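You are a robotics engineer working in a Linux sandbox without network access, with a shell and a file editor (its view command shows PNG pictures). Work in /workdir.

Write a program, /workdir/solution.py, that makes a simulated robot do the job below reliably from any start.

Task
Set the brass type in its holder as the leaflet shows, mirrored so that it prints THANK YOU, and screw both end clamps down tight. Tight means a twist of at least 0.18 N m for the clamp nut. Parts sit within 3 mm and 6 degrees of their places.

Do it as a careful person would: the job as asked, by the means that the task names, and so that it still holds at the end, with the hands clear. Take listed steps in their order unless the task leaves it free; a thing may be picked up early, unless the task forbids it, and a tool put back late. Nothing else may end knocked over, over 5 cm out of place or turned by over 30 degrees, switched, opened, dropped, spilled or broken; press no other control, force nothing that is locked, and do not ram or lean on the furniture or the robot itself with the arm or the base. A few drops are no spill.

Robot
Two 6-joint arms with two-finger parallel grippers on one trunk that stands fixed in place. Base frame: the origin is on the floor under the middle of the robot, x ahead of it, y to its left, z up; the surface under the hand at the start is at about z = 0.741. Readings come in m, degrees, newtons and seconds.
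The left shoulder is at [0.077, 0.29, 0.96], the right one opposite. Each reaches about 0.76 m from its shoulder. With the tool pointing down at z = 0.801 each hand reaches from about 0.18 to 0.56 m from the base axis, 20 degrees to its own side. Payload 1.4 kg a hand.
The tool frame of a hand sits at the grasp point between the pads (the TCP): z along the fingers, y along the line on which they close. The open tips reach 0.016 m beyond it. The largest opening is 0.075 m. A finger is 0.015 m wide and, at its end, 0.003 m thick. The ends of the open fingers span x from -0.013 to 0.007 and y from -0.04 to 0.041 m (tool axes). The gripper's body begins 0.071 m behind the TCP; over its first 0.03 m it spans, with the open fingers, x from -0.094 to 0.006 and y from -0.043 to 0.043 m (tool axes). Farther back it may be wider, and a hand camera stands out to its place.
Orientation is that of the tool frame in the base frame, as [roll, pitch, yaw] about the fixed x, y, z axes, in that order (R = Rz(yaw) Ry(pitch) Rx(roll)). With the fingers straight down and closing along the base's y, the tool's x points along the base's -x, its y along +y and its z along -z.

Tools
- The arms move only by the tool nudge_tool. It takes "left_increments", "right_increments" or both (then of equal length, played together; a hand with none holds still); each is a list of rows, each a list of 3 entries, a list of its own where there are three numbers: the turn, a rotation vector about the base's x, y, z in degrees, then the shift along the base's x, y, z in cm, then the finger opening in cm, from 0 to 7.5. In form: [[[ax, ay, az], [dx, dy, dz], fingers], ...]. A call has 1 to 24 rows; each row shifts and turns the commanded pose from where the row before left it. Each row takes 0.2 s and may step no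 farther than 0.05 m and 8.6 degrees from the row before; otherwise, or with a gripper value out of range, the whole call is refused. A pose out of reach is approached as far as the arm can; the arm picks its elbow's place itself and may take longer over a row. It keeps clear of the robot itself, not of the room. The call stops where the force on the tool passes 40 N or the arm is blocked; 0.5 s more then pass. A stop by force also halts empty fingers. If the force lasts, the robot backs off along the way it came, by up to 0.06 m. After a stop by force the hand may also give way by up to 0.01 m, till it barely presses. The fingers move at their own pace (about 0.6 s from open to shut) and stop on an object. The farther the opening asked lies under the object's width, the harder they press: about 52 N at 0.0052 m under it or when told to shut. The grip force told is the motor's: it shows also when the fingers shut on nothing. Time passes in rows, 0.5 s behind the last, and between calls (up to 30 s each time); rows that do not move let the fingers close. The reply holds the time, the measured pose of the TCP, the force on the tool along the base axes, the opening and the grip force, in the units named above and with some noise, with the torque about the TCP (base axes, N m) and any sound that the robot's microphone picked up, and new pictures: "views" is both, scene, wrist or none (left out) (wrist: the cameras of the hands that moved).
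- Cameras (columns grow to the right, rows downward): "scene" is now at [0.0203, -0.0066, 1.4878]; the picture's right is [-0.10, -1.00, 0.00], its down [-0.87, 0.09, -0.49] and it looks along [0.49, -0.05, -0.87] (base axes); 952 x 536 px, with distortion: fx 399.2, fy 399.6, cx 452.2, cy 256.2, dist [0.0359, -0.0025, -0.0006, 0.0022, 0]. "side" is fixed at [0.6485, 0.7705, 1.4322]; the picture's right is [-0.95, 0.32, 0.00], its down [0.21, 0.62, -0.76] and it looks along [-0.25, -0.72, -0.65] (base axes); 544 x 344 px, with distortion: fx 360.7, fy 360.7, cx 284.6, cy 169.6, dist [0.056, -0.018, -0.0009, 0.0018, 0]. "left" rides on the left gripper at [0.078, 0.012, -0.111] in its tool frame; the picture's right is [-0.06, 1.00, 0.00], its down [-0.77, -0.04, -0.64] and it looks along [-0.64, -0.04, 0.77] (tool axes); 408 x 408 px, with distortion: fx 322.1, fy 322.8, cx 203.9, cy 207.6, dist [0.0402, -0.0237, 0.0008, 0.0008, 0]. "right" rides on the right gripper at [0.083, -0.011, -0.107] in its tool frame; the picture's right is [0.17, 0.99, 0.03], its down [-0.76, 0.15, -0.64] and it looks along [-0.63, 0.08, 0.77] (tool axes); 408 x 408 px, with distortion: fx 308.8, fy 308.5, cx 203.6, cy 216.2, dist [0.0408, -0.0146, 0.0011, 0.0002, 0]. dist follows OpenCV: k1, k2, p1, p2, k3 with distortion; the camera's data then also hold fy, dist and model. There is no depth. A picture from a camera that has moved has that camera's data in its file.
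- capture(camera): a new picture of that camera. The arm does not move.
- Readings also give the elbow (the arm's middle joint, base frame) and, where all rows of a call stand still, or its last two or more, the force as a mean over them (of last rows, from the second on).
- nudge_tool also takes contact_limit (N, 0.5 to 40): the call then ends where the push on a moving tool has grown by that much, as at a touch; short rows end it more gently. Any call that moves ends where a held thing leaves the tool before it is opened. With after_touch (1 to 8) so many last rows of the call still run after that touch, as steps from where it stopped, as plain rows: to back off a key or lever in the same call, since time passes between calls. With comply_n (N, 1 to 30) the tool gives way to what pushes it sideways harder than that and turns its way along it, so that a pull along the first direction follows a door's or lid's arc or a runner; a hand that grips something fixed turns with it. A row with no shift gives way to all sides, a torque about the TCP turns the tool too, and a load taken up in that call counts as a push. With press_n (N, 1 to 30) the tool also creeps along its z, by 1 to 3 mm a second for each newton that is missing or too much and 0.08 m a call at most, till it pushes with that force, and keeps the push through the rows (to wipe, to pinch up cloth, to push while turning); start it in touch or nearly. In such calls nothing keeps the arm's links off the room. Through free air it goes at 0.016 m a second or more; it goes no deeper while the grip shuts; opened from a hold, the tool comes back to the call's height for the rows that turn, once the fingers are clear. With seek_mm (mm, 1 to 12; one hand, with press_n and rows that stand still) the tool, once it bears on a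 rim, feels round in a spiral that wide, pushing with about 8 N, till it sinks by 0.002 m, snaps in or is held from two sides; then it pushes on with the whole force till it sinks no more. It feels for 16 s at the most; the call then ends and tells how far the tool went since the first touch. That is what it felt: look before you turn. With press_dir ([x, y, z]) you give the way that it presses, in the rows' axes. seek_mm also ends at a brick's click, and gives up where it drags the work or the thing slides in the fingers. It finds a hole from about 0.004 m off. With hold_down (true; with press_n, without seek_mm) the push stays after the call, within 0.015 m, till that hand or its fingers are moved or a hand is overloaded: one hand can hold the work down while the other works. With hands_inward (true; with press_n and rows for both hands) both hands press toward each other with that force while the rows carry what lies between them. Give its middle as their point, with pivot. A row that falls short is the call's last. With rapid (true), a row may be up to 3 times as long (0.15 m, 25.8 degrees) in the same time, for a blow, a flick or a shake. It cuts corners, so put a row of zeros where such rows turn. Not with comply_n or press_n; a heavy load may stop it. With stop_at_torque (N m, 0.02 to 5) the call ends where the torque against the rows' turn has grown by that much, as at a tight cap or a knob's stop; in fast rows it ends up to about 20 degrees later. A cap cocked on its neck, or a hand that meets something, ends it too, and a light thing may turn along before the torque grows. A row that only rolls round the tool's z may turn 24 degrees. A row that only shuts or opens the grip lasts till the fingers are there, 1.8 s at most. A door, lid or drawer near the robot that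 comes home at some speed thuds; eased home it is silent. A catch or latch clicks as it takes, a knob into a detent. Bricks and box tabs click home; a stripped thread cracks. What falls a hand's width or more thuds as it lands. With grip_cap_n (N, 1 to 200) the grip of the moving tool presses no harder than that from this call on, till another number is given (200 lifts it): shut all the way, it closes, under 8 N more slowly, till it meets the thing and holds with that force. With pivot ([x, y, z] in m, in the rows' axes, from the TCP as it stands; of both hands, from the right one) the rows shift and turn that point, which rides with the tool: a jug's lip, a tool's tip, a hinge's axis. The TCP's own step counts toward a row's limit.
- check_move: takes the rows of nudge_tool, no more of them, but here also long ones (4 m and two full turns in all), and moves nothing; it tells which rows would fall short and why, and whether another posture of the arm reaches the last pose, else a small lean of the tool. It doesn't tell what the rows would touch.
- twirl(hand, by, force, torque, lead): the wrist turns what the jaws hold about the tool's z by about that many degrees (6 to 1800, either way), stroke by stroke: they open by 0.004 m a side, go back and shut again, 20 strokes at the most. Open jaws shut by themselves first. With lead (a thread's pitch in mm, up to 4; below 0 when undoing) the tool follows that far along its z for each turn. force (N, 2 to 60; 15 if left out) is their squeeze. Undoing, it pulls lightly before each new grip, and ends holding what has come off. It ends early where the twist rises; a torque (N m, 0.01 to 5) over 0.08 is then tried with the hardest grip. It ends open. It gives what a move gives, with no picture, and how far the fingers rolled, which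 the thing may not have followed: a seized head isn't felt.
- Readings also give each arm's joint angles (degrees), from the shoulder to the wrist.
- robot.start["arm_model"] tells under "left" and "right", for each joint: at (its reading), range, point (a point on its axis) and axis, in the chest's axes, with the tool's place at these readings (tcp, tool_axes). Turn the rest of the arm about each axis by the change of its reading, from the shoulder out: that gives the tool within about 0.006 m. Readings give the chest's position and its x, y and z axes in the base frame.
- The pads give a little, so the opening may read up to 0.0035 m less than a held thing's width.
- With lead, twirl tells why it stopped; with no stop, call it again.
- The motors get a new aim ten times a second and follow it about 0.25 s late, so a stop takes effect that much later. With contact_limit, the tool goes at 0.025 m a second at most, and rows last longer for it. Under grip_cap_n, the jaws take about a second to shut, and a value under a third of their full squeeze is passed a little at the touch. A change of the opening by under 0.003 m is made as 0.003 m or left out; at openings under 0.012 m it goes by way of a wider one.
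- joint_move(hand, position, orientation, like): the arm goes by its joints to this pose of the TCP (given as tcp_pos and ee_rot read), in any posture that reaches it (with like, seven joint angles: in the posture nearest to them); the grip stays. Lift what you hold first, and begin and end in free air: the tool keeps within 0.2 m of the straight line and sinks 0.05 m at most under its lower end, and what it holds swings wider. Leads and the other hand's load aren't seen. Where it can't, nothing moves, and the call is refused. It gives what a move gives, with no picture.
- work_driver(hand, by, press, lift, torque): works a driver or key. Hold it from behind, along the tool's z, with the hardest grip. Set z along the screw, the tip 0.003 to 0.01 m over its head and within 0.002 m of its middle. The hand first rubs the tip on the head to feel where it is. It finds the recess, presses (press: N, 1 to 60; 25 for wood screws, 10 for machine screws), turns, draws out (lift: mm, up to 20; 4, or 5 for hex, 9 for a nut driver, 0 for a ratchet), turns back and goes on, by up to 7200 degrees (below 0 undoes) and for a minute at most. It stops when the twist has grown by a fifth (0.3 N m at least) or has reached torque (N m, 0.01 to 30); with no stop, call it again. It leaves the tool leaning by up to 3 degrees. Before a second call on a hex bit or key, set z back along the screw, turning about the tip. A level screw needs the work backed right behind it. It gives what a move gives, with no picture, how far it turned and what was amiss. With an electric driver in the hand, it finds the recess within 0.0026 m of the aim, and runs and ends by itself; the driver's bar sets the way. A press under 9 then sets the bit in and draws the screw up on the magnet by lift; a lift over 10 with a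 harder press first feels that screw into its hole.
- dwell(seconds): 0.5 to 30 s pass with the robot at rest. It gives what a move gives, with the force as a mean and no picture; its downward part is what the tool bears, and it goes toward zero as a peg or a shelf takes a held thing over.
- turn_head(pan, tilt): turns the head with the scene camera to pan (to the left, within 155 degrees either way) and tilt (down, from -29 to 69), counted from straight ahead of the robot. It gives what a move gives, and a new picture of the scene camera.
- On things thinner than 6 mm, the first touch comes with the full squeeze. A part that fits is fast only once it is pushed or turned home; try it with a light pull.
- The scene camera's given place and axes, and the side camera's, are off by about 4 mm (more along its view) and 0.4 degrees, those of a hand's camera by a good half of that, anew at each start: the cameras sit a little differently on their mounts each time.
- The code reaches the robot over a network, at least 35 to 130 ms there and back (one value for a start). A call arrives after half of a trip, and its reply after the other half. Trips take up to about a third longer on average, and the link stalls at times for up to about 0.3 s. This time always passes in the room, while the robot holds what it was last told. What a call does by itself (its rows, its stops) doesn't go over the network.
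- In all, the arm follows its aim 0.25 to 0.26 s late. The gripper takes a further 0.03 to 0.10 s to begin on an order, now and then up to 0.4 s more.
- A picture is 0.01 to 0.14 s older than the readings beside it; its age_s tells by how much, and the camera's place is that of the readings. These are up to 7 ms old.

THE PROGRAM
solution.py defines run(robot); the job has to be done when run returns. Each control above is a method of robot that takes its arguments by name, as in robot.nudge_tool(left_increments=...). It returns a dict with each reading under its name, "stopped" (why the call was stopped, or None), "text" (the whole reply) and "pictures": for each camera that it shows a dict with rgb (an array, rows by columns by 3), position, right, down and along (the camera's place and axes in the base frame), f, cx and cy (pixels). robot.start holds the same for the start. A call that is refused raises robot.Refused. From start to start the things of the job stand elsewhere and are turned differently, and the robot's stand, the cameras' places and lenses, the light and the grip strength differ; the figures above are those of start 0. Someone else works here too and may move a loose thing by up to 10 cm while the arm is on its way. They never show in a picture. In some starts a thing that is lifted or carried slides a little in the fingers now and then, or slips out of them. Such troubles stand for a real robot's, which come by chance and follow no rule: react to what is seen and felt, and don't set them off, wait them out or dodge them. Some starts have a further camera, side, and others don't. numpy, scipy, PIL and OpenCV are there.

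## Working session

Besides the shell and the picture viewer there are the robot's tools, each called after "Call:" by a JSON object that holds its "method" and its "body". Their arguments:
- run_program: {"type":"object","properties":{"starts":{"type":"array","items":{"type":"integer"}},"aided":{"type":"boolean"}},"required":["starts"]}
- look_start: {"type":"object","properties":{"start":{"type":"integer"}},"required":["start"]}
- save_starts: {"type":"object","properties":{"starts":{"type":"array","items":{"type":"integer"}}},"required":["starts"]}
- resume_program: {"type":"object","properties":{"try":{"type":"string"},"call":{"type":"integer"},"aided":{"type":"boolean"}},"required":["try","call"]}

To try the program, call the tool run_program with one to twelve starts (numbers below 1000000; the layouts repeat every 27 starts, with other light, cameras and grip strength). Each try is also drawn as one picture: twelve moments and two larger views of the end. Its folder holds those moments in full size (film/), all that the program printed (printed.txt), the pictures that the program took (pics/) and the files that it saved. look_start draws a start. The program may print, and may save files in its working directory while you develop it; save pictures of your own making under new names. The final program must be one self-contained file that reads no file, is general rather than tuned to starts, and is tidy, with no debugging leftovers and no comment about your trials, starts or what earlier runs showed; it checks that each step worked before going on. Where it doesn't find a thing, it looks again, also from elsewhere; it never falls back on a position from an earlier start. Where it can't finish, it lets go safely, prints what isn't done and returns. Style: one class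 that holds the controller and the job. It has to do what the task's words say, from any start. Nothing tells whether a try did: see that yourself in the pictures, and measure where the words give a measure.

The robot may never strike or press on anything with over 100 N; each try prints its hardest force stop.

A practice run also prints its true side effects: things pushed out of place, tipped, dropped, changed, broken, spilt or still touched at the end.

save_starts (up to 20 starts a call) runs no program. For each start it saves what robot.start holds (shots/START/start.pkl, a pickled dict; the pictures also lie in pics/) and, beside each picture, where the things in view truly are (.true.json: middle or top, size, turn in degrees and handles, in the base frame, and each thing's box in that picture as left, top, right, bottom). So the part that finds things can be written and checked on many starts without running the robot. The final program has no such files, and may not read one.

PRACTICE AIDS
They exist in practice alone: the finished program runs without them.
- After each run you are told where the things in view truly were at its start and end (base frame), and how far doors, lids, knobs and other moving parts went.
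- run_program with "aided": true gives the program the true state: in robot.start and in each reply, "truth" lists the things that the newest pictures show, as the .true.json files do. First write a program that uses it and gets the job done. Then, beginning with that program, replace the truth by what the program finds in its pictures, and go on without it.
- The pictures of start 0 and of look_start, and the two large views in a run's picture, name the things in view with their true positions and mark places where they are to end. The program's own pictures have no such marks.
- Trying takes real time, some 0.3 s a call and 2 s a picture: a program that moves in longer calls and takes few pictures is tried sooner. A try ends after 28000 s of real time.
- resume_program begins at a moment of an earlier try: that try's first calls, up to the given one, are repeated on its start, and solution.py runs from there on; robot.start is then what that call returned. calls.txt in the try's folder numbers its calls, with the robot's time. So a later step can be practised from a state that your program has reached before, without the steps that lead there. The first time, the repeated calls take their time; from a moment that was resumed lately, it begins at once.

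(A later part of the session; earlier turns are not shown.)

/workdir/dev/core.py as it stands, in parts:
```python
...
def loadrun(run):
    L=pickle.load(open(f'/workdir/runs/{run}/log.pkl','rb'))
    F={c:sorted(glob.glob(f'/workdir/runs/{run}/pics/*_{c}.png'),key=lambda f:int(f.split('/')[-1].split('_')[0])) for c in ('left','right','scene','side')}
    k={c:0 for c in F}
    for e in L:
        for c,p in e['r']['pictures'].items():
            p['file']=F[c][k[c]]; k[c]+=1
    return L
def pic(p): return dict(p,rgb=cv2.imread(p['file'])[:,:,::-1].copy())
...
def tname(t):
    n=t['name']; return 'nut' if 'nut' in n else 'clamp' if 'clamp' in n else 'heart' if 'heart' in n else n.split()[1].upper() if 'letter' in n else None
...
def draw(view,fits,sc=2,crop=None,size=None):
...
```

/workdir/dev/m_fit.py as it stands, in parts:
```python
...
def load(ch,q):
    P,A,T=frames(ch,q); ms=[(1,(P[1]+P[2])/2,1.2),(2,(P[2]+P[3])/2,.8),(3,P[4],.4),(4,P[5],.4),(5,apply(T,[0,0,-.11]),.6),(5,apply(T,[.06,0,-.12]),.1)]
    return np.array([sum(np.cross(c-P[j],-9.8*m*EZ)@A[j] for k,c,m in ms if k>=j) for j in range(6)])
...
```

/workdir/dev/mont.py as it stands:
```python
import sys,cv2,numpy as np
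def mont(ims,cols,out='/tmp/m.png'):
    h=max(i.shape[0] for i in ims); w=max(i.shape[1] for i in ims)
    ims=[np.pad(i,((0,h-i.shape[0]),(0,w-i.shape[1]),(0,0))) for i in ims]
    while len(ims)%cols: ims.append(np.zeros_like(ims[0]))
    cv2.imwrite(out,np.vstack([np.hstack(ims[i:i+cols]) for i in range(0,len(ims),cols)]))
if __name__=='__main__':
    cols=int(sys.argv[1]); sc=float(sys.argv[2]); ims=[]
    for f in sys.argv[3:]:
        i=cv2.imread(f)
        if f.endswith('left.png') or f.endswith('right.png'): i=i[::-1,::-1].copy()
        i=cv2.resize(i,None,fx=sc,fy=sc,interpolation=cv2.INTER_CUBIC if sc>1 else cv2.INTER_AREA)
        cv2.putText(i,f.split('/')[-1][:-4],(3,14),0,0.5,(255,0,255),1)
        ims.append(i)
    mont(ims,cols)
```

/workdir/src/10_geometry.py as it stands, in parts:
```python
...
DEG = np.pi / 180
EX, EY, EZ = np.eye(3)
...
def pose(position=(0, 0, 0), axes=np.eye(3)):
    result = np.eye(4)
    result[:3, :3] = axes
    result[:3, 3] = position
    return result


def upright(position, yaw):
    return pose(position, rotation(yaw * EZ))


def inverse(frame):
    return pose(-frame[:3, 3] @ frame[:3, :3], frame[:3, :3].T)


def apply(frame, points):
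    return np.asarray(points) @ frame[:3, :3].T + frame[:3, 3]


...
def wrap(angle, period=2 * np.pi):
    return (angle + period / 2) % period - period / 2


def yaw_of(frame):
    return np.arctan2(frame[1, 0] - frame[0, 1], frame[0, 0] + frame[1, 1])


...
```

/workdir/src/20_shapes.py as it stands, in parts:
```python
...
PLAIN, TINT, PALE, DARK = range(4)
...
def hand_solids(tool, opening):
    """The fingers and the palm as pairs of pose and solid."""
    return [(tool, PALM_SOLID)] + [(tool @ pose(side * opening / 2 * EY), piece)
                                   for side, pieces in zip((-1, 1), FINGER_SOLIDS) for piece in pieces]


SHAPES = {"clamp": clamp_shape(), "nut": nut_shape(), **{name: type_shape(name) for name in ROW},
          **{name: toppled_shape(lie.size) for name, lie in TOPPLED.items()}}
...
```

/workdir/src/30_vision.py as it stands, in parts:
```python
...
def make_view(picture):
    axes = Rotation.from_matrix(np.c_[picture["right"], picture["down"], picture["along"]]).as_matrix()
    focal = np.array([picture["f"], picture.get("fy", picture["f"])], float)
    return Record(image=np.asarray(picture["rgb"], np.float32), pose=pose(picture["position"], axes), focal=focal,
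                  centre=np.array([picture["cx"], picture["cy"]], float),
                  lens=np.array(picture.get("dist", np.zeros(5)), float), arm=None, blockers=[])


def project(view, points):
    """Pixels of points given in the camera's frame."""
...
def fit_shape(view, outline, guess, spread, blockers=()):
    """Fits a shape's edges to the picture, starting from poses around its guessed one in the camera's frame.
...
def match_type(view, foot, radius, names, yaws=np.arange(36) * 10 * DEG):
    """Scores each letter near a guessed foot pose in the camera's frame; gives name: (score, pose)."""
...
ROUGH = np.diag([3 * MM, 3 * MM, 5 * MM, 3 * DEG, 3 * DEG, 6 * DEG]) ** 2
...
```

```bash
cd /workdir/dev; cat logger.py; cat show.py; cat crop.py; cat x_roll.py; cat slips.py
```

```text
import pickle,traceback,copy,time
np.set_printoptions(precision=1,suppress=True,linewidth=220)
U6=np.array([1e3]*3+[1/DEG]*3)
def tname(t):
    n=t['name']; return 'nut' if 'nut' in n else 'clamp' if 'clamp' in n else 'heart' if 'heart' in n else n.split()[1].upper() if 'letter' in n else None
class Logged(Typesetter):
    def __init__(s,robot):
        s.log=[]; s.n=0; s.notes=open('notes.txt','w'); s.t=0; s.truth=[]; s.t0=time.time(); s.npic=0
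        s.rec('start',{},robot.start); s.robot=robot
        if 'RESUME' not in globals(): super().__init__(robot)
        g=globals(); fs,fh=fit_shape,fit_holder; names={id(v):k for k,v in SHAPES.items()}
        def fs2(view,outline,guess,spread,blockers=()):
            if id(outline) in names: s.log[-1].setdefault('args',[]).append((names[id(outline)],guess,spread,[*view.blockers,*blockers]))
            return fs(view,outline,guess,spread,blockers)
        def fh2(view,guess,spread,blockers):
            s.log[-1].setdefault('args',[]).append(('holder',guess,spread,[*view.blockers,*blockers])); return fh(view,guess,spread,blockers)
        g['fit_shape'],g['fit_holder']=fs2,fh2; am=assimilate
        def am2(*a,**k):
            ok=am(*a,**k)
            if not ok: s.say('GATED')
            return ok
        g['assimilate']=am2
    def say(s,*a): print(f'[{s.n}]',*(round(float(x),2) if isinstance(x,(float,np.floating)) else x for x in a),file=s.notes,flush=True)
    def rec(s,name,kw,r):
        d={k:v for k,v in r.items() if k!='pictures'}
        d['pictures']={c:{k:v for k,v in p.items() if k!='rgb'} for c,p in r['pictures'].items()}
        s.npic+=len(d['pictures'])
        if r.get('truth') and d['pictures']: s.truth=r['truth']
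        s.log.append(dict(n=s.n,name=name,kw=kw,r=d,fits=[])); s.t=r.get('t',s.t)
        for l in r.get('text','').splitlines():
            if any(w in l.lower() for w in ('sound','heard','short','thud','crack','click')): s.say('TEXT',l[:200])
    def call(s,control,**kw):
        s.n+=1; r=super().call(control,**kw); s.rec(control,kw,r)
        s.log[-1]['q']={a.hand:a.joints.copy() for a in s.arms}; s.log[-1]['tool']={a.hand:s.tool(a) for a in s.arms}
        return r
    def drive(s,arm,commands,*a,**k):
        try: return super().drive(arm,commands,*a,**k)
        finally: s.log[-1]['cmd']={a.hand:a.command.copy() for a in s.arms}; s.log[-1]['hand']=arm.hand
    def note(s,tag,fit,guess,view):
        s.say('    fit',tag,f'{fit.share:.2f}',fit.count,between(guess,fit.pose)*U6)
        if fit.count: s.log[-1]['fits'].append(dict(tag=tag,pose=fit.pose,px=project(view,apply(fit.pose,fit.debug[0][:,:3])).astype(np.float32),w=fit.debug[4].astype(np.float32),share=fit.share,guess=guess))
        s.log[-1]['camera']=view.camera(s.belief.mean); s.log[-1]['mount']={a.hand:a.mount for a in s.arms}; s.log[-1]['holder']=s.holder(); s.log[-1]['width']={a.hand:a.width for a in s.arms}
    def note_chart(s,b,covered,big,tall):
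        im=b.image[:,:,::-1].clip(0,255).astype(np.uint8).copy(); im[big>0,0]=255; im[tall>0,2]=255; im[tall>0,1]//=2; im[covered>0,2]=200
        for p in loose_things(b,covered,big): r,c=map_cells(p); cv2.circle(im,(int(c),int(r)),10,(255,0,255),1)
        cv2.imwrite(f'chart{s.n}.png',im.transpose(1,0,2)[::-1,::-1])
    def checkpoint(s,tag):
        keep={k:v for k,v in vars(s).items() if k not in ('robot','log','notes','t0','npic')}
        pickle.dump(keep,open(f'cp{s.n}.pkl','wb')); s.say('CHECKPOINT',tag)
    def prepare(s):
        return 'RESUME' in globals() or super().prepare()
    def restore(s):
        import base64
        vars(s).update(pickle.loads(base64.b64decode(RESUME))); s.log[0]['n']=s.n
    def save(s):
        pickle.dump(s.log,open('log.pkl','wb')); print(f'calls {s.n} pics {s.npic} t {s.t:.0f} real {time.time()-s.t0:.0f} cpu {time.process_time():.0f}')
JOB=Logged
def run(robot):
    j=JOB(robot)
    if 'RESUME' in globals(): j.restore()
    try: j.work()
    except Exception: print(traceback.format_exc()[-700:])
    finally: j.save()
# show.py run cols scale n1 n2 ... [crop=r]
from core import *
run,cols,sc=sys.argv[1],int(sys.argv[2]),float(sys.argv[3]); L={e['n']:e for e in loadrun(run)}; ims=[]
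crop=[int(a[5:]) for a in sys.argv if a.startswith('crop=')]; plain='plain' in sys.argv
ns=[]
for a in sys.argv[4:]:
    if a[0].isdigit(): ns+=[int(a)] if '-' not in a else [n for n in range(int(a.split('-')[0]),int(a.split('-')[1])+1) if n in L and L[n]['r']['pictures']]
for n in ns:
    e=L[n]
    for h,p in e['r']['pictures'].items():
        i=cv2.resize(cv2.imread(p['file']),None,fx=sc,fy=sc,interpolation=cv2.INTER_CUBIC if sc>1 else cv2.INTER_AREA)
        for f in [] if plain else e['fits']:
            for u,k in zip(f['px'],f['w']): cv2.circle(i,tuple(np.round(((u+.5)*sc-.5)*16).astype(int)),10,(255,0,255) if k>.2 else (255,255,0),-1,cv2.LINE_AA,4)
        if h!='scene':
            if crop and 'mount' in e:
                u=((project(make_view(pic(p)),apply(e['mount'][h],TIP*EZ))+.5)*sc).astype(int); r=int(crop[0]*sc); i=np.pad(i,((r,r),(r,r),(0,0)))[u[1]:u[1]+2*r,u[0]:u[0]+2*r]
            i=i[::-1,::-1].copy()
        cv2.putText(i,f"{n} "+' '.join(f"{f['tag'].split()[-1]}:{f['share']:.2f}" for f in e['fits']),(3,14),0,.45,(0,255,255),1); ims.append(i)
mont(ims,cols)
# crop.py size_px scale cols run:n:x:y ...
from core import *
r,sc,cols=int(sys.argv[1]),float(sys.argv[2]),int(sys.argv[3]); ims=[]; R={}
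for a in sys.argv[4:]:
    run,n,x,y=a.split(':'); L=R.setdefault(run,None) or {e['n']:e for e in loadrun(run)}; R[run]=L; e=L[int(n)]; (h,p),=e['r']['pictures'].items(); v=make_view(pic(p))
    cam=v.pose if h=='scene' else e['tool'][h]@inverse([k['mount'][h] for k in L.values() if 'mount' in k][-1])
    i=draw(v,[],sc,np.r_[project(v,apply(inverse(cam),[float(x)/1e3,float(y)/1e3,.75])),r]); cv2.putText(i,a[9:],(3,14),0,.45,(0,255,255),1); ims.append(i)
mont(ims,cols)
class G(Logged):
    def work(s):
        s.persist(s.prepare); s.persist(s.gather)
        k=int(abs(s.robot.start['left_tcp_pos'][0])*1e4)%9; name=ROW[k]; step=[t for t in s.steps if t.name==name][0]
        part=[p for p in s.parts if p.name==name][0]; part.name=f'{name} (toppled, 0)'
        def topple():
            s.stand_up(part); return part.name!=f'{name} (toppled, 0)'
        print(name,s.persist(topple),part.name,s.n); s.forget(part)
        def right():
            if not s.candidates(step): s.survey()
            p=s.candidates(step)
            if not p: raise Setback('not found')
            if p[0].name==name: return True
            s.stand_up(p[0]); s.say('TRUE',p[0].name,s.place_of(p[0])[:2,3]*1e3,yaw_of(s.place_of(p[0]))/DEG,[(t['centre'],t['yaw'],t['tilt']) for t in s.truth if tname(t)==name])
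        print(s.persist(right)); s.persist(s.stand_back)
JOB=G
from core import *
import re
np.set_printoptions(precision=3)
for r in sorted(sum((glob.glob(f'/workdir/runs/{a}*') for a in sys.argv[1:]),[])):
    L={e['n']:e for e in pickle.load(open(r+'/log.pkl','rb'))}; name=None; moves=0
    for l in open(r+'/notes.txt'):
        m=re.match(r'\[(\d+)\] MOVE (\w+) (\w+)',l)
        if m: name,h=m[2],m[3]; moves+=1
        m=re.match(r'\[(\d+)\] STOPPED.*left the tool',l)
        if m:
            n=int(m[1]); print(r.split('/')[-1],n,name,'move',moves,l[13:35])
            for k in (n-1,n,n+1): print('    ',L[k]['tool'][h][:3,3],L[k]['r'].get(h+'_width'),[(t['centre'],t['yaw'],t['tilt']) for t in L[k]['r'].get('truth',[]) if tname(t)==name])
    print(r.split('/')[-1],'moves',moves,'slid',[re.sub(r'\s+',' ',l.split('SLID')[1]) for l in open(r+'/notes.txt') if 'SLID' in l])
```

```bash
cd /workdir/dev; cat > mk_o.py <<'EOF'
from core import *
import os
D=[]
for r in sorted(glob.glob('/workdir/runs/03[0-9]_*')):
    if not os.path.exists(r+'/log.pkl'): continue
    try: L=loadrun(r.split('/')[-1])
    except Exception as ex: print(r,ex); continue
    k=0
    for e in L:
        for f in e['fits']:
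            if f['tag'] in ('recognise O','track O') and k<3:
                t=[t for t in e['r'].get('truth',[]) if tname(t)=='O']
                if not t or abs(t[0]['tilt'])>3: continue
                (h,p),=e['r']['pictures'].items(); k+=1
                D.append(dict(run=r.split('/')[-1],n=e['n'],tag=f['tag'],p=p,cam=e['camera'],mount=e['mount'][h],width=e['width'][h],pose=f['pose'],share=f['share'],yaw=t[0]['yaw']*DEG))
pickle.dump(D,open('o.pkl','wb')); print(len(D))
for d in D:
    if d['tag']=='recognise O': print(d['run'],d['n'],round(d['share'],2),round(wrap(yaw_of(d['cam']@d['pose'])-d['yaw'],np.pi)/DEG),end=' | ')
EOF
python3 mk_o.py; nproc
```

```text
133
031_start0 24 0.91 0 | 031_start2 46 0.99 -1 | 032_start28 52 0.68 -66 | 032_start28 773 0.84 2 | 032_start30 42 0.89 -1 | 032_start31 32 0.96 0 | 032_start32 50 0.97 0 | 032_start33 50 0.99 0 | 032_start38 36 0.96 0 | 034_start29 46 0.96 -1 | 034_start35 46 0.9 1 | 034_start36 52 0.95 0 | 034_start37 36 0.93 0 | 034_start40 24 0.89 0 | 034_start41 60 0.94 2 | 034_start42 28 0.91 1 | 034_start43 24 0.96 0 | 034_start44 34 0.94 0 | 034_start45 44 0.95 3 | 034_start46 42 0.89 1 | 034_start48 48 0.91 1 | 035_start34 30 0.94 1 | 035_start35 44 0.9 1 | 035_start39 32 0.95 1 | 035_start61 28 0.92 2 | 035_start66 32 0.92 1 | 036_start120 32 0.94 1 | 036_start39 32 0.94 1 | 036_start62 44 0.9 0 | 036_start88 30 0.97 2 | 036_start93 34 0.94 1 | 037_start115 28 0.99 0 | 037_start147 32 0.95 1 | 037_start49 26 0.95 3 | 037_start50 30 0.93 -1 | 037_start51 42 0.78 88 | 037_start51 796 0.87 0 | 037_start52 42 0.97 0 | 037_start53 46 0.96 -1 | 037_start54 24 0.97 -1 | 037_start55 44 0.77 16 | 037_start68 52 1.0 1 | 037_start89 44 0.94 2 | 038_start33 46 0.98 0 | 038_start42 28 0.92 0 | 038_start47 40 0.88 -1 | 038_start49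 26 0.96 1 | 038_start50 30 0.93 -1 | 038_start53 46 0.96 -1 | 039_start147 32 0.98 1 | 039_start33 46 0.97 -1 | 039_start35 44 0.93 1 | 039_start39 33 0.94 1 | 039_start47 40 0.88 89 | 039_start53 46 0.95 -1 | 039_start54 24 0.95 0 | 039_start55 44 0.8 -56 | 039_start56 44 0.95 -2 | 039_start57 40 0.95 0 | 039_start58 34 0.95 0 | 039_start68 52 0.98 1 | 2
```

```bash
cd /workdir/dev; cat > t_o.py <<'EOF'
from core import *
D=pickle.load(open('o.pkl','rb'))
R=[]
for d in D:
    v=make_view(pic(d['p'])); v.blockers=hand_solids(d['mount'],d['width']); cam=d['cam']
    mid=inverse(cam)@pose((cam@d['pose'])[:3,3])
    s,pl=match_type(v,mid,.008,['O'],[0])['O']
    out=[]
    for yaw in np.arange(12)*15*DEG:
        f=fit_shape(v,SHAPES['O'],pl@upright(0,yaw),ROUGH)
        if not f.count: continue
        e,w=f.debug[0],f.debug[4]; b=e[:,6]!=PALE
        out.append((wrap(yaw_of(cam@f.pose)-d['yaw'],np.pi)/DEG,f.share,w[b].sum()/e[b,7].sum(),w.sum()/e[:,7].sum()))
    R.append(np.array(out))
pickle.dump(R,open('o_r.pkl','wb'))
for k in (1,2,3):
    m=[]
    for d,o in zip(D,R):
        good=np.abs(o[:,0])<7
        m.append((o[good,k].max(initial=0)-o[~good,k].max(initial=0),d['run'],d['n'],d['tag'][0],round(o[o[:,k].argmax(),0])))
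    m.sort(); print(k,[(round(a,2),*b) for a,*b in m[:12]],np.median([a[0] for a in m]))
EOF
time python3 t_o.py
```

```text
1 [(np.float64(-0.1), '037_start51', 790, 't', 42), (np.float64(-0.06), '039_start55', 683, 't', 87), (np.float64(-0.03), '037_start55', 44, 'r', 87), (np.float64(-0.01), '039_start55', 685, 't', -8), (np.float64(-0.01), '032_start28', 52, 'r', 89), (np.float64(-0.0), '037_start51', 42, 'r', 87), (np.float64(-0.0), '039_start55', 44, 'r', 87), (np.float64(0.0), '039_start47', 40, 'r', -3), (np.float64(0.01), '032_start28', 773, 'r', -7), (np.float64(0.01), '039_start147', 877, 't', -1), (np.float64(0.02), '038_start47', 40, 'r', -3), (np.float64(0.04), '037_start147', 3689, 't', 1)] 0.13856177989670249
2 [(np.float64(-0.05), '039_start55', 683, 't', 87), (np.float64(-0.04), '038_start47', 40, 'r', 89), (np.float64(-0.03), '037_start51', 790, 't', 30), (np.float64(-0.02), '039_start47', 40, 'r', 89), (np.float64(-0.02), '037_start55', 44, 'r', 87), (np.float64(-0.02), '039_start55', 44, 'r', 87), (np.float64(-0.01), '032_start28', 52, 'r', 89), (np.float64(-0.01), '032_start28', 773, 'r', 90), (np.float64(-0.01), '037_start51', 42, 'r', 88), (np.float64(0.01), '039_start147', 877, 't', 0), (np.float64(0.04), '037_start147', 3689, 't', 0), (np.float64(0.04), '037_start50', 30, 'r', -1)] 0.16613168198159434
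3 [(np.float64(-0.02), '038_start47', 40, 'r', 89), (np.float64(-0.02), '037_start51', 790, 't', 42), (np.float64(-0.01), '039_start55', 683, 't', 87), (np.float64(-0.01), '039_start47', 40, 'r', 89), (np.float64(0.0), '037_start55', 44, 'r', 0), (np.float64(0.0), '032_start28', 773, 'r', -7), (np.float64(0.0), '039_start147', 877, 't', -1), (np.float64(0.0), '037_start147', 3689, 't', 0), (np.float64(0.0), '032_start28', 52, 'r', -1), (np.float64(0.0), '039_start55', 44, 'r', 0), (np.float64(0.02), '037_start51', 42, 'r', 0), (np.float64(0.03), '039_start55', 685, 't', -1)] 0.0830967516226978
real	0m22.298s
user	0m22.009s
sys	0m0.140s
```

```bash
cd /workdir/dev; cat > t_o2.py <<'EOF'
from core import *
D=pickle.load(open('o.pkl','rb')); ims=[]
for d in D:
    if (d['run'],d['n']) not in [('037_start51',790),('039_start55',683),('039_start55',44),('032_start28',52),('039_start47',40),('037_start51',42),('039_start147',877),('032_start28',773)]: continue
    v=make_view(pic(d['p'])); v.blockers=hand_solids(d['mount'],d['width']); cam=d['cam']
    P=inverse(cam)@upright((cam@d['pose'])[:3,3],d['yaw'])
    s,pl=match_type(v,P,.008,['O'],[0])['O']
    f=fit_shape(v,SHAPES['O'],pl,ROUGH)
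    c=np.r_[project(v,apply(f.pose,.011*EZ)),40]
    ims+=[draw(v,[],3,c,230),draw(v,[f],3,c,230)]
mont(ims,4)
EOF
python3 t_o2.py
```

```text
(no output)
```

View /tmp/m.png

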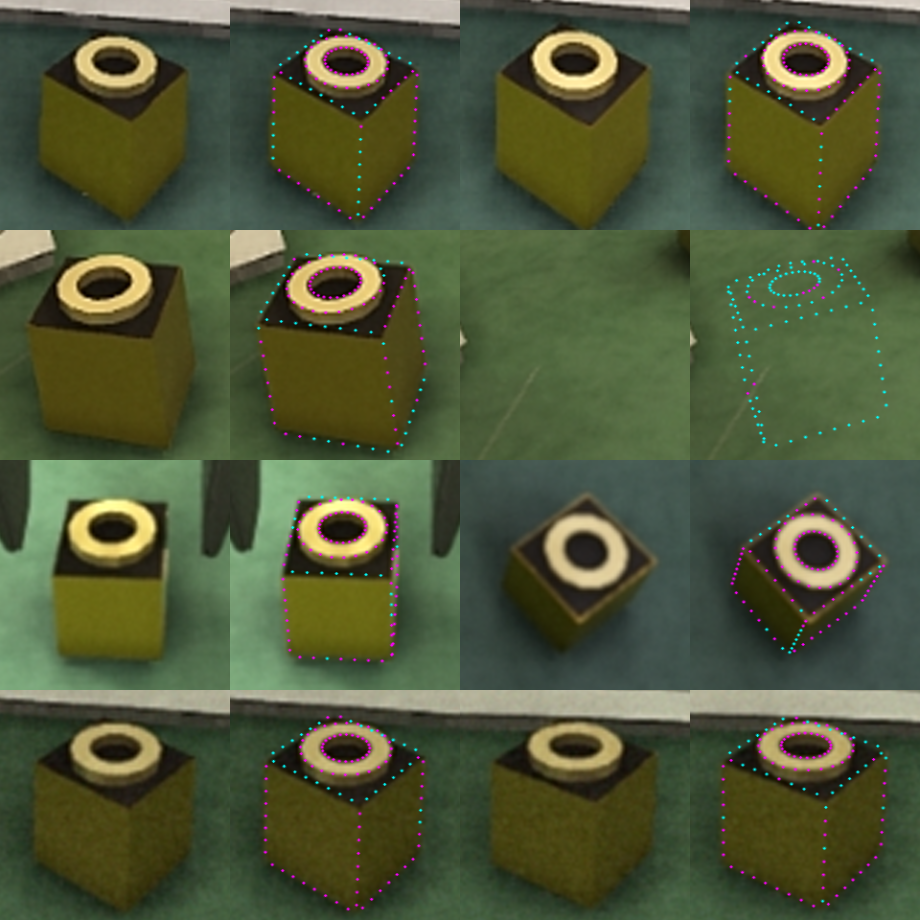

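```bash
cd /workdir/dev; python3 - <<'EOF'
import glob,re,numpy as np
for r in sorted(glob.glob('/workdir/runs/03[4-9]_*')):
    v=[]; name=None
    for l in open(r+'/notes.txt'):
        m=re.match(r'\[(\d+)\] MOVE (\w+) ',l)
        if m: name=m[2]
        m=re.match(r'\[\d+\]\s+width ([\d.]+) ([\d.]+)',l)
        if m and name not in('nut','clamp'): v.append(float(m[1])-float(m[2]))
    if v: v=np.array(v); v=v[np.abs(v+1)<1.5]; print(r[-11:],len(v),v.min().round(1),np.median(v).round(1),v.max().round(1),end=' | ')
EOF
cd /workdir; sed -n '/MOVE clamp/,/SITS/p' runs/039_start68/notes.txt | grep -v "lower" | head -150 | cut -c1-150
```

```text
034_start29 12 -1.1 -0.9 -0.8 | 034_start36 12 -1.1 -0.7 -0.7 | 034_start37 11 -1.0 -0.9 -0.9 | 034_start40 10 -1.2 -1.1 -1.0 | 034_start41 12 -1.1 -1.1 -0.4 | 034_start42 9 -1.0 -1.0 -0.8 | 034_start43 11 -1.2 -1.0 -0.8 | 034_start44 13 -1.2 -0.9 -0.7 | 034_start45 14 -1.0 -1.0 -0.7 | 034_start46 12 -1.1 -0.9 -0.4 | 034_start48 11 -1.1 -0.9 -0.8 | 035_start34 1 -1.3 -1.3 -1.3 | 035_start35 1 -0.6 -0.6 -0.6 | 035_start39 1 -1.1 -1.1 -1.1 | 035_start66 1 -1.1 -1.1 -1.1 | 36_start120 1 -1.2 -1.2 -1.2 | 036_start39 2 -1.1 -1.1 -1.1 | 036_start62 1 -1.2 -1.2 -1.2 | 036_start88 1 -1.3 -1.3 -1.3 | 036_start93 1 -1.0 -1.0 -1.0 | 37_start115 11 -1.0 -1.0 -1.0 | 37_start147 25 -1.1 -1.1 -0.7 | 037_start47 9 -1.2 -0.9 -0.9 | 037_start49 10 -1.0 -1.0 -1.0 | 037_start50 10 -1.0 -1.0 -0.7 | 037_start51 9 -1.1 -1.0 -0.8 | 037_start52 11 -1.1 -1.1 -0.8 | 037_start53 11 -1.0 -1.0 -0.7 | 037_start54 13 -1.0 -1.0 -0.7 | 037_start55 10 -1.2 -1.0 -0.9 | 037_start68 9 -1.0 -1.0 -0.6 | 037_start89 11 -1.1 -1.1 -0.8 | 038_start42 7 -0.9 -0.8 -0.7 | 038_start47 7 -0.9 -0.6 -0.5 | 038_start49 7 -1.0 -0.7 -0.7 | 038_start50 4 -1.0 -1.0 -1.0 | 038_start53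 5 -0.7 -0.4 -0.4 | 39_start147 15 -1.1 -1.0 -0.7 | 039_start33 10 -1.0 -1.0 -0.8 | 039_start35 11 -1.2 -0.9 -0.6 | 039_start39 13 -1.1 -1.0 -0.3 | 039_start47 8 -1.2 -0.9 -0.6 | 039_start53 14 -1.0 -1.0 -0.2 | 039_start54 12 -1.0 -1.0 -0.7 | 039_start55 9 -1.1 -1.0 -0.9 | 039_start56 14 -1.2 -0.8 -0.6 | 039_start57 11 -1.3 -1.0 -1.0 | 039_start58 13 -1.1 -1.0 -0.5 | 039_start68 12 -1.0 -1.0 -0.4 | [55] MOVE clamp left 0.0 22.0 0.0 True 0.68
[58]     fit track clamp 1.00 108 [ 1.4  1.6 -1.9 -0.3 -0.3  0.1]
[60]     fit track clamp 1.00 108 [ 2.3  0.  -2.1 -0.9 -0.6  0.1]
[65]   grasp error [ 0.2  0.3  0.6 -0.4  0.5  0.4]
[66]   width 20.0 20.7
[67]     fit grip 0.97 75 [ 1.5 -0.2 -1.2 -0.2 -0.7  0.1]
[67]   moved by closing [-0.4  0.3 -0.   0.4 -0.  -0.1]
[71]     fit grip 0.97 75 [-0.  -0.1  0.  -0.2  0.  -0.1]
[71]     fit holder 0.99 76 [ 0.3  1.7  1.2  0.3  0.1 -0.1]
[73]     fit grip 1.00 75 [ 0.  -0.1 -0.  -0.3  0.  -0.1]
[73]     fit holder 0.99 81 [ 0.3  0.7  0.2 -0.1  0.  -0. ]
[73]   over [-0.3 -2.9 26.3 -0.7  0.4  0. ]
[96]   touched down [ 0.1  0.2 -1.3  0.8  0.1 -0.3]
[98]     fit grip 0.75 75 [-0.  -0.1  0.  -0.1 -0.1 -0. ]
[98]     fit holder 1.00 88 [-0.2  1.  -0.4 -0.   0.  -0. ]
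[98]   eased [-0.5 -0.6 -1.   0.7  0.2 -0.4]
[98]   grounded [-1.9 -0.5 -0.   0.7  0.2 -0.4]
[102]     fit holder 0.99 94 [ 0.7  0.4  1.3  0.  -0.2  0.1]
[102]     fit track clamp 0.76 99 [ 3.1 -0.5 -2.3 -0.1 -0.6  0.1]
[102] SITS clamp [-0.8 -0.6  0.   0.   0.  -0.3]
[905] MOVE clamp right 0.0 15.0 0.0 False 3.5
[911]     fit track clamp 0.98 108 [ 2.5 -0.5 -3.3 -0.4 -0.9  0.1]
[913]     fit track clamp 0.94 86 [ 1.9  0.4 -2.1 -0.5 -0.4  0. ]
[917]   grasp error [-0.5  0.1 -0.6  0.4  0.3 -0. ]
[918]   width 20.0 20.7
[919]     fit grip 1.00 76 [ 2.   0.2 -2.2 -0.1 -0.6  0.1]
[919]   moved by closing [-0.7 -0.3 -0.  -0.5  0.  -0.1]
[923]     fit grip 1.00 64 [-0.3 -0.   0.1  0.2  0.2  0. ]
[923]     fit holder 0.85 76 [-0.3 -1.9 -0.   0.3  0.1  0.2]
[929]   touched down [-0.6  0.3 -0.5 -0.1 -0.2  0. ]
[933]     fit holder 0.89 71 [-0.7 -0.6  0.5  0.5  0.2  0.3]
[933]     fit track clamp 0.98 108 [ 2.2  0.7 -1.9 -0.6 -0.7 -0.1]
[933] CHECKPOINT advance clamp
[933] MOVE clamp left 0.0 15.0 0.0 True 0.3
[939]     fit track clamp 0.93 108 [ 0.3 -0.7 -2.   1.   0.1  0.6]
[941]     fit track clamp 0.98 108 [ 1.  -0.2 -1.3  1.   0.2  0.4]
[946]   grasp error [ 0.1 -0.3 -0.  -0.   0.1  0.2]
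[947]   width 20.0 20.7
[948]     fit grip 0.97 75 [ 0.6 -0.1 -1.2  0.9  0.2 -0.2]
[948]   moved by closing [-0.7 -1.2 -0.  -0.1 -0.  -0.2]
[952]     fit grip 0.99 75 [-0.  -0.   0.1 -0.4 -0.1 -0. ]
[952]     fit holder 0.97 63 [-0.3 -0.6  0.1 -0.2 -0.1  0.2]
[954]     fit grip 0.99 76 [-0.1 -0.   0.1 -0.5 -0.1 -0. ]
[954]     fit holder 0.99 66 [ 0.1 -0.4  0.1 -0.2 -0.2  0. ]
[954]   over [ 2.7  0.3 26.9  0.2 -0.   0.2]
[979]   touched down [-0.2 -0.4 -0.7  0.3  0.9  0.5]
[981]     fit grip 0.72 75 [-0.1 -0.  -0.  -0.6  1.2  0.2]
[981]    SLID [-0.1 -0.  -0.  -0.6  1.2  0.2]
[981]     fit holder 0.99 71 [-0.6 -0.1 -0.2 -0.   0.1 -0. ]
[981]   eased [-0.7 -0.3 -0.6 -0.1  2.2  0.8]
[981]   grounded [-1.4 -0.3 -0.  -0.1  2.2  0.8]
[992]   touched down [-0.5 -0.8 -0.6 -0.5 -0.1  0.2]
[994]     fit grip 0.60 72 [ 2.2  0.1  0.3 -0.2  3.2 -0.5]
[994]     fit holder 1.00 70 [-1.   0.  -0.4 -0.   0.2  0. ]
[994]   eased [-1.3 -0.6 -0.4 -0.4  0.   0.1]
[994]   grounded [-1.8 -0.6 -0.  -0.4  0.   0.1]
[1000]   touched down [-0.8 -1.   5.3 -0.4 -0.1 -0.6]
[1004]     fit grip 0.99 75 [-0.1 -0.   0.2 -0.3 -0.9 -0.1]
[1004]     fit holder 0.99 64 [ 0.  -0.8 -0.  -0.3 -0.2  0.1]
[1006]     fit grip 0.99 76 [-0.2 -0.   0.2 -0.4 -0.9 -0.2]
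[1006]     fit holder 0.99 65 [-1.1 -0.4  0.1 -0.2 -0.1  0.1]
[1006]   over [ 1.3  2.7 25.3  0.4  0.  -0.2]
[1020]   touched down [ 1.1  0.7 16.6 -0.3 -0.2 -0.6]
[1024]     fit grip 0.96 75 [-0.1 -0.1  0.2 -0.3 -0.9 -0.1]
[1024]     fit holder 1.00 61 [-0.1 -0.8 -0.1 -0.3 -0.2 -0. ]
[1026]     fit grip 0.99 76 [-0.2 -0.   0.3 -0.4 -0.9 -0.2]
[1026]     fit holder 0.99 66 [-0.5  0.3  0.5 -0.2 -0.2  0.1]
[1026]   over [ 0.7  1.4 25.8  0.4 -0.   0.1]
[1041]   touched down [ 0.1  0.4 16.7  0.1 -0.   0. ]
[1045]     fit grip 0.99 75 [-0.2 -0.1  0.3 -0.4 -0.9 -0.1]
[1045]     fit holder 1.00 63 [ 0.  -0.6  0.  -0.2 -0.2  0. ]
[1047]     fit grip 0.97 76 [-0.1 -0.1  0.3 -0.3 -0.9 -0.1]
[1047]     fit holder 0.99 65 [-0.  -0.4  0.3 -0.2 -0.1 -0. ]
[1047]   over [ 3.1  1.8 27.1  0.7  0.1  0.2]
[1057]   touched down [ 1.2  0.8 16.8  0.7  0.8  0. ]
[1061]     fit grip 0.97 75 [-0.1 -0.1  0.2 -0.3 -0.9 -0.1]
[1061]     fit holder 0.99 64 [-0.8 -0.2  0.3 -0.2 -0.1  0.2]
[1063]     fit grip 0.99 75 [-0.2 -0.1  0.3 -0.3 -0.9 -0.1]
[1063]     fit holder 0.99 65 [ 0.4 -0.6  0.1 -0.2 -0.1 -0.1]
[1063]   over [ 1.1  0.4 27.1  0.3 -0.1 -0.2]
[1077]   touched down [ 0.   0.5 16.4  0.4  1.   0.1]
[1081]     fit grip 0.99 75 [-0.1 -0.1  0.3 -0.3 -0.9 -0.1]
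[1081]     fit holder 0.98 71 [-0.7  0.2  0.  -0.2 -0.1  0.2]
[1083]     fit grip 0.99 75 [-0.1 -0.1  0.3 -0.3 -0.9 -0.1]
[1083]     fit holder 0.98 66 [-0.4  0.1 -0.  -0.2 -0.1  0.1]
[1083]   over [ 1.3 -0.1 27.7  0.2 -0.2 -0.1]
[1096]   touched down [ 0.4  0.  16.8 -0.1  0.1 -0.1]
[1100]     fit grip 0.99 75 [-0.1 -0.1  0.3 -0.3 -0.9 -0.1]
[1100]     fit holder 0.99 68 [-0.2 -0.7  0.2 -0.2 -0.1 -0.1]
[1102]     fit grip 0.99 75 [-0.1 -0.1  0.3 -0.3 -0.9 -0.1]
[1102]     fit holder 0.97 67 [ 0.  -0.2 -0.  -0.2 -0.1 -0.1]
[1102]   over [ 4.1 -0.1 26.9  0.4 -0.3 -0. ]
[1115]   touched down [ 0.1  0.6 16.7  0.6  0.9  0.1]
[1119]     fit grip 0.96 75 [-0.  -0.1  0.2 -0.2 -0.9 -0. ]
[1119]     fit holder 0.97 71 [-0.7  0.   0.2 -0.2 -0.1  0.2]
[1121]     fit grip 0.99 75 [-0.1 -0.1  0.3 -0.3 -0.9 -0.1]
[1121]     fit holder 0.99 65 [-0.2 -0.2  0.3 -0.2 -0.2  0.1]
[1121]   over [ 1.4  1.1 27.7  0.3 -0.2 -0.2]
[1139]   touched down [ 0.4  0.6 16.4  0.   0.  -0.1]
[1139] SETBACK the clamp did not go into its seat
[1139] CHECKPOINT advance clamp
[1143]     fit grip 0.99 77 [-0.3 -0.   0.5 -0.4 -0.7 -0.1]
[1143]     fit holder 0.99 53 [-0.7 -2.2 -0.9 -0.3  0.1 -0.2]
[1149]   touched down [ 0.2  0.2  0.  -0.1 -0.1  0.1]
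[1153]     fit holder 1.00 59 [-0.7 -1.8 -0.9 -0.3  0.2 -0.1]
[1153]     fit track clamp 1.00 108 [ 0.8 -0.5  0.  -0.3  0.3 -0.2]
[1153] MOVE clamp left 0.0 15.0 0.0 True 0.3
[1157]     fit track clamp 1.00 108 [ 0.8  1.1 -1.1  0.   0.2  0. ]
[1159]     fit track clamp 1.00 108 [ 1.1  0.7 -0.9 -0.2 -0.3 -0.1]
[1165]   grasp error [ 0.4  0.1  1.  -0.1 -0.   0. ]
[1166]   width 20.0 20.7
[1167]     fit grip 1.00 75 [ 1.6 -0.2 -1.8 -0.2 -0.9  0.1]
[1167]   moved by closing [-0.6  0.2  0.  -0.  -0.  -0.2]
[1171]     fit grip 0.97 75 [-0.5 -0.   0.4 -0.1  0.3 -0.2]
[1171]     fit holder 0.99 69 [-0.1 -0.  -0.1 -0.2 -0.2  0.1]
[1173]     fit grip 1.00 75 [-0.7  0.   0.5 -0.3  0.5 -0.2]
[1173]     fit holder 0.98 65 [ 0.1  0.1  0.2 -0.1 -0.1  0. ]
[1173]   over [ 2.9  2.3 26.3  0.7  0.  -0. ]
[1197]   touched down [ 0.   0.  -0.3  0.8  0.8  0. ]
[1199]     fit grip 0.66 74 [-0.   0.   0.5 -0.2  0.4  0. ]
[1199]     fit holder 1.00 70 [-0.1 -0.2 -0.  -0.1  0.1 -0.1]
[1199]   eased [-0.1  0.3 -0.3  0.9  0.8  0. ]
[1199]   grounded [-0.4  0.3 -0.   0.9  0.8  0. ]
[1203]     fit holder 0.99 81 [-0.1 -0.4  0.5 -0.2 -0.   0. ]
[1203]     fit track clamp 0.87 68 [ 0.2 -0.1 -0.9 -0.4 -0.8  0.1]
[1203] SITS clamp [-0.9  0.3  0.   0.   0.   0.1]
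```

```bash
cd /workdir; python3 - <<'EOF'
import glob,re,numpy as np
for r in sorted(glob.glob('/workdir/runs/03[2479]_*')):
    name=None; out=[]
    for l in open(r+'/notes.txt'):
        m=re.match(r'\[(\d+)\] MOVE (\w+) (\w+) (\S+) (\S+) \S+ (\w+)',l)
        if m:
            name=m[2] if m[6]=='True' else None
            if name=='clamp': out.append(f'\n    {m[1]} {m[3][0]} h{m[4][:-2]} l{m[5][:-2]}:')
        m=re.match(r'\[\d+\]\s+touched down \[(.*)\]',l)
        if m and name=='clamp': out.append('('+' '.join(m[1].split()[:3])+')')
        m=re.match(r'\[\d+\]\s+moved by closing \[(.*)\]',l)
        if m and name=='clamp': out.append('c'+','.join(m[1].split()[:2]))
        if 'SLID' in l and name=='clamp': out.append('S')
    s=' '.join(out).split('\n')
    s=[x for x in s if x.count('(')>2]
    if s: print(r[-11:],*s,sep='\n')
EOF
```

```text
032_start31
    55 r h180 l15: c0.1,0.5 (-0.9 1.5 14.3) (-0.1 1.4 14.2) (-0.3 -0.3 -2.5) 
034_start29
    865 l h180 l15: c-0.7,1.3 S (-0.3 -0.3 14.9) (-0.1 -0.4 15.5) (-0. -0.3 15.1) S S (-0.1 0.3 14.7) (-0.9 -0.9 14.7) S S (0.9 0.6 15.2) S (0.2 -0.4 14.8) S (-0.2 -0.1 -1.3) S
034_start46
    73 l h0 l15: c0.,0.8 (1. 0.4 12.6) (1.1 1.9 14.9) (0.3 0.4 -1.5) 
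37_start115
    133 l h0 l42: c0.3,0. (1.5 0.2 9.5) (0.6 0.5 -0.3) (1.8 0.6 -1.) 
    937 l h0 l15: c-0.9,-0.3 (-0.2 -1.3 15.8) (-0. -0.2 16.5) (-0.3 -0.8 0.1) S
37_start147
    129 r h180 l22: c0.2,1.2 (-0.2 0.5 17.2) (0.2 -0.5 18.) (-0.4 -0.8 1.3) 
037_start55
    53 r h180 l5: c0.3,0.2 (-0.9 1.4 14.9) (0.5 -0. 15.2) (0.4 0.6 14.9) (1.7 -0.9 14.6) (-0.3 0.6 -1.7)
037_start89
    85 r h180 l15: c-0.6,1. (-0.2 0.3 13.8) (-0.4 0.2 13.6) (0.5 -0.5 13.5) (0.2 0.4 13.6) (0.2 1.1 13.7) (-0. 0.8 13.4) (0.2 -0.6 13.4) (-0.3 0.1 -3.) 
    903 l h180 l15: c-0.7,-0.1 (0.9 0.4 15.6) (-0.9 -2.3 15.7) S (0.7 0.5 15.5) S (-0.8 -2.3 16.1) S (-0.2 -1.6 15.7) (-0.3 -0.4 -0.1)
39_start147
    130 r h180 l22: c0.5,1.4 (0. 0.6 16.) (-1. 0.7 16.6) (-0.2 0.3 -0.2) 
039_start33
    82 l h0 l29: c0.,0.1 S (1.6 2.1 16.6) (0.3 1. 8.) (0.2 0.7 11.2) (0.3 0.4 0.1) 
039_start53
    53 r h0 l15: c-0.4,0.2 (0.5 -0.2 13.9) (-1.5 1.8 14.5) (-0.5 0.3 14.7) (0.2 -0.5 14.5) (-0.5 0.7 14.5) (0.2 -0.6 -2.7) 
039_start54
    53 r h180 l15: c-0.2,-0.5 (-0.1 -0.8 13.2) (0.2 0.1 13.2) (-0.5 0.8 13.2) (-1.1 2.3 13.4) (0.2 -0.2 13.2) (-0.5 0.7 13.4) (-0.3 0.7 13.2) (-0.2 0.1 13.4) (-0.2 0. 13.6) (-0.1 0.7 13.3) (0. -0.3 -2.6) 
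    263 r h180 l15: c-0.6,-0.9 (-0.7 1.3 15.) (0.4 -0.6 -2.2) (0.2 -0.4 -0.1) 
039_start58
    842 l h180 l22: c0.1,-0.1 S (-0.7 -0.9 15.2) S (-0.5 -0.3 14.9) (-0.4 0.2 14.9) S (-0.2 0.5 14.7) S (-0.5 -0.4 14.7) S (-0.5 -1.2 14.7) S (-1. -1.5 14.5) (-0.6 -1.8 14.6) (-1.3 -1.7 14.7) (-1. -0.2 15.1) (-0. 0.2 -1.4) 
    1108 l h0 l15: c-0.3,0.4 (0.7 1.1 16.1) (0.4 0.4 15.9) (-0.1 0.1 -0.7) S
039_start68
    933 l h0 l15: c-0.7,-1.2 (-0.2 -0.4 -0.7) S (-0.5 -0.8 -0.6) (-0.8 -1. 5.3) (1.1 0.7 16.6) (0.1 0.4 16.7) (1.2 0.8 16.8) (0. 0.5 16.4) (0.4 0. 16.8) (0.1 0.6 16.7) (0.4 0.6 16.4) (0.2 0.2 0.) 
```

```bash
cd /workdir/dev; python3 slips.py 032 034 035 036 037 038 039 | grep -v "moves" | cut -c1-170
```

```text
032_start30 68 clamp move 1 stopped in row 6 (righ
     [ 0.399 -0.238  0.753] None [([0.538, 0.206, 0.741], -167.0, 0), ([0.402, -0.234, 0.741], 18.0, 0)]
     [ 0.399 -0.238  0.792] 0.0 [([0.538, 0.206, 0.741], -167.0, 0), ([0.4, -0.232, 0.741], 22.0, 0)]
     [ 0.399 -0.238  0.793] 0.0 [([0.538, 0.206, 0.741], -167.0, 0), ([0.4, -0.232, 0.741], 22.0, 0)]
032_start30 672 heart move 13  stopped in row 6 (lef
     [0.284 0.279 0.764] None [([0.286, 0.28, 0.747], -46.0, 0)]
     [0.285 0.279 0.794] 0.0 [([0.279, 0.289, 0.747], -15.0, 0)]
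     [0.285 0.279 0.794] 0.0 [([0.279, 0.289, 0.747], -15.0, 0)]
034_start40 109 clamp move 2  stopped in row 7 (rig
     [0.321 0.102 0.749] None [([0.593, -0.104, 0.737], 25.0, 0), ([0.332, 0.095, 0.737], 133.0, 0)]
     [0.321 0.101 0.797] 0.0 [([0.593, -0.104, 0.737], 25.0, 0), ([0.326, 0.096, 0.737], 130.0, 0)]
     [0.321 0.101 0.797] 0.0 [([0.593, -0.104, 0.737], 25.0, 0), ([0.326, 0.096, 0.737], 130.0, 0)]
034_start40 195 nut move 4  stopped in row 5 (rig
     [ 0.348 -0.022  0.749] None [([0.52, -0.293, 0.738], -168.0, 0), ([0.349, -0.019, 0.738], 48.0, 1)]
     [ 0.35  -0.021  0.786] 0.0 [([0.52, -0.293, 0.738], -168.0, 0), ([0.343, -0.022, 0.738], 45.0, 0)]
     [ 0.35  -0.021  0.786] 0.0 [([0.52, -0.293, 0.738], -168.0, 0), ([0.343, -0.022, 0.738], 45.0, 0)]
037_start53 910 O move 13  stopped in row 6 (lef
     [0.525 0.129 0.813] 0.02 [([0.531, 0.131, 0.795], -132.0, 1)]
     [0.514 0.118 0.821] 0.0 [([0.541, 0.084, 0.741], 172.0, 90)]
     [0.514 0.118 0.821] 0.0 [([0.541, 0.084, 0.741], 172.0, 90)]
038_start33 69 nut move 1 stopped in row 9 (righ
     [ 0.69  -0.099  0.749] None [([0.501, -0.135, 0.74], 47.0, 0), ([0.697, -0.097, 0.741], 102.0, 1)]
     [ 0.689 -0.098  0.81 ] 0.0 [([0.501, -0.135, 0.74], 47.0, 0), ([0.686, -0.054, 0.74], -87.0, 180)]
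     [ 0.689 -0.098  0.81 ] 0.0 [([0.501, -0.135, 0.74], 47.0, 0), ([0.686, -0.054, 0.74], -87.0, 180)]
039_start39 370 T move 5  stopped in row 1 (rig
     [ 0.516 -0.042  0.824] 0.0113 [([0.522, -0.044, 0.777], -126.0, 10)]
     [ 0.516 -0.042  0.824] 0.0 [([0.458, 0.016, 0.745], 140.0, 90)]
     [ 0.516 -0.042  0.824] 0.0 [([0.458, 0.016, 0.745], 140.0, 90)]
039_start39 948 N move 10  stopped in row 16 (le
     [0.638 0.29  0.816] 0.0199 [([0.645, 0.28, 0.796], -60.0, 1)]
     [0.543 0.017 0.823] 0.0 [([0.548, 0.038, 0.761], 162.0, 122)]
     [0.543 0.017 0.823] 0.0 [([0.548, 0.038, 0.761], 162.0, 122)]
039_start53 737 Y move 12  stopped in row 7 (rig
     [ 0.581 -0.114  0.763] None [([0.587, -0.115, 0.743], 4.0, 0)]
     [ 0.581 -0.114  0.811] 0.0 [([0.582, -0.142, 0.742], 24.0, 90)]
     [ 0.581 -0.114  0.811] 0.0 [([0.582, -0.142, 0.742], 24.0, 90)]
039_start56 304 H move 4  stopped in row 8 (lef
     [0.578 0.066 0.77 ] None [([0.581, 0.068, 0.753], 81.0, 0)]
     [0.577 0.066 0.819] 0.0 [([0.592, 0.146, 0.752], -176.0, 90)]
     [0.577 0.066 0.819] 0.0 [([0.592, 0.146, 0.752], -176.0, 90)]
039_start56 831 K move 8  stopped in row 5 (rig
     [ 0.432 -0.251  0.826] 0.0199 [([0.434, -0.253, 0.808], -78.0, 0)]
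     [ 0.464 -0.17   0.827] 0.0 [([0.329, -0.197, 0.75], -54.0, 90)]
     [ 0.464 -0.17   0.827] 0.0 [([0.329, -0.197, 0.75], -54.0, 90)]
039_start58 1097 clamp move 17 D stopped in row 10 (l
     [0.378 0.202 0.817] 0.0202 [([0.492, -0.05, 0.749], -87.0, 0), ([0.379, 0.194, 0.801], 94.0, 0)]
     [0.48  0.173 0.82 ] 0.0 [([0.492, -0.05, 0.749], -87.0, 0), ([0.409, 0.212, 0.737], 48.0, 180)]
     [0.48  0.173 0.82 ] 0.0 [([0.492, -0.05, 0.749], -87.0, 0), ([0.409, 0.212, 0.737], 48.0, 180)]
039_start68 119 nut move 2  stopped in row 9 (rig
     [ 0.417 -0.306  0.76 ] None [([0.316, 0.14, 0.75], 100.0, 0), ([0.416, -0.303, 0.75], 3.0, 1)]
     [ 0.416 -0.306  0.824] 0.0 [([0.316, 0.14, 0.75], 100.0, 0), ([0.341, -0.344, 0.75], 11.0, 0)]
     [ 0.416 -0.306  0.823] 0.0 [([0.316, 0.14, 0.75], 100.0, 0), ([0.341, -0.344, 0.75], 11.0, 0)]
```

```bash
cd /workdir/dev; grep -n "fit.*clamp\|fit grip" ../runs/039_start58/notes.txt | awk -F'[][]' '$2>1097 || $2<70' | head -30; grep "fit.*nut" ../runs/038_start33/notes.txt | head
```

```text
32:[32]     fit recognise clamp 0.96 108 [0. 0. 0. 0. 0. 0.]
46:[44]     fit recognise clamp 0.93 108 [0. 0. 0. 0. 0. 0.]
60:[53]     fit odd clamp 0.8
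65:[53]     fit odd clamp 0.8
80:[65]     fit grip 0.69 53 [-0.   1.4  0.5  1.2  0.3  0.1]
1115:[1103]     fit odd clamp 1.0
1125:[1105]     fit recognise clamp 0.93 108 [0. 0. 0. 0. 0. 0.]
1130:[1108]     fit odd clamp 1.0
1138:[1108]     fit odd clamp 0.86
1140:[1111]     fit track clamp 0.97 108 [ 2.5  1.1 -2.5  0.6 -0.6  0.1]
1141:[1113]     fit track clamp 0.94 108 [ 1.9  0.6 -2.   0.2 -0.5 -0. ]
1150:[1120]     fit grip 0.97 75 [ 1.7 -0.1 -1.5  0.1 -0.5  0.3]
1152:[1124]     fit grip 0.93 75 [ 0.2  0.  -0.1 -0.  -0.   0.1]
1154:[1126]     fit grip 0.99 75 [ 0.4 -0.  -0.3 -0.  -0.1  0.1]
1173:[1142]     fit grip 0.99 75 [ 0.3 -0.  -0.2  0.  -0.1  0. ]
1175:[1144]     fit grip 0.99 75 [ 0.3 -0.  -0.2 -0.  -0.   0. ]
1195:[1161]     fit grip 0.97 75 [ 0.3 -0.  -0.2  0.   0.1  0. ]
1197:[1163]     fit grip 0.99 75 [ 0.2 -0.  -0.2 -0.   0.1  0. ]
1232:[1193]     fit grip 0.64 74 [ 0.3  0.  -0.1 -0.1  2.5 -0. ]
1238:[1197]     fit track clamp 0.85 71 [ 1.8 -0.4 -1.9  0.1  0.1 -0.2]
1251:[1212]     fit grip 1.00 34 [-0.4 -0.1  0.1  0.1  0.5 -0. ]
1253:[1216]     fit grip 1.00 34 [-0.   0.   0.   0.  -0.1 -0. ]
1274:[1240]     fit grip 1.00 34 [ 0.6 -0.1 -0.3  0.   0.  -0. ]
1276:[1244]     fit grip 0.97 34 [-0.1  0.  -0.1  0.2  0.6  0. ]
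1278:[1246]     fit grip 0.97 34 [-0.  -0.  -0.   0.1  0.3 -0. ]
1297:[1266]     fit grip 1.00 34 [-0.4  0.1  0.2 -1.6 -5.5  0. ]
1300:[1268]     fit grip 0.97 34 [ 0.1  0.   0.1 -0.2 -0.2 -0. ]
1406:[1426]     fit track clamp 0.93 45 [-0.6  1.3 -2.3  0.3  0.2  0.1]
1439:[1450]     fit track clamp 0.93 44 [-0.2 -1.2 -1.8 -0.8  0.6 -0.9]
[26]     fit recognise nut 1.00 48 [0. 0. 0. 0. 0. 0.]
[30]     fit recognise nut 1.00 48 [0. 0. 0. 0. 0. 0.]
[53]     fit odd nut 0.57
[53]     fit odd nut 0.5
[56]     fit track nut 0.96 48 [ 1.4 -1.6  0.1 -0.   0.1 -0.1]
[58]     fit track nut 0.98 48 [-0.5  1.4 -1.   0.   0.2  0. ]
[75]     fit odd nut 0.53
[84]     fit odd nut 0.5
[85]     fit odd nut 0.54
[86]     fit odd nut 0.49
```

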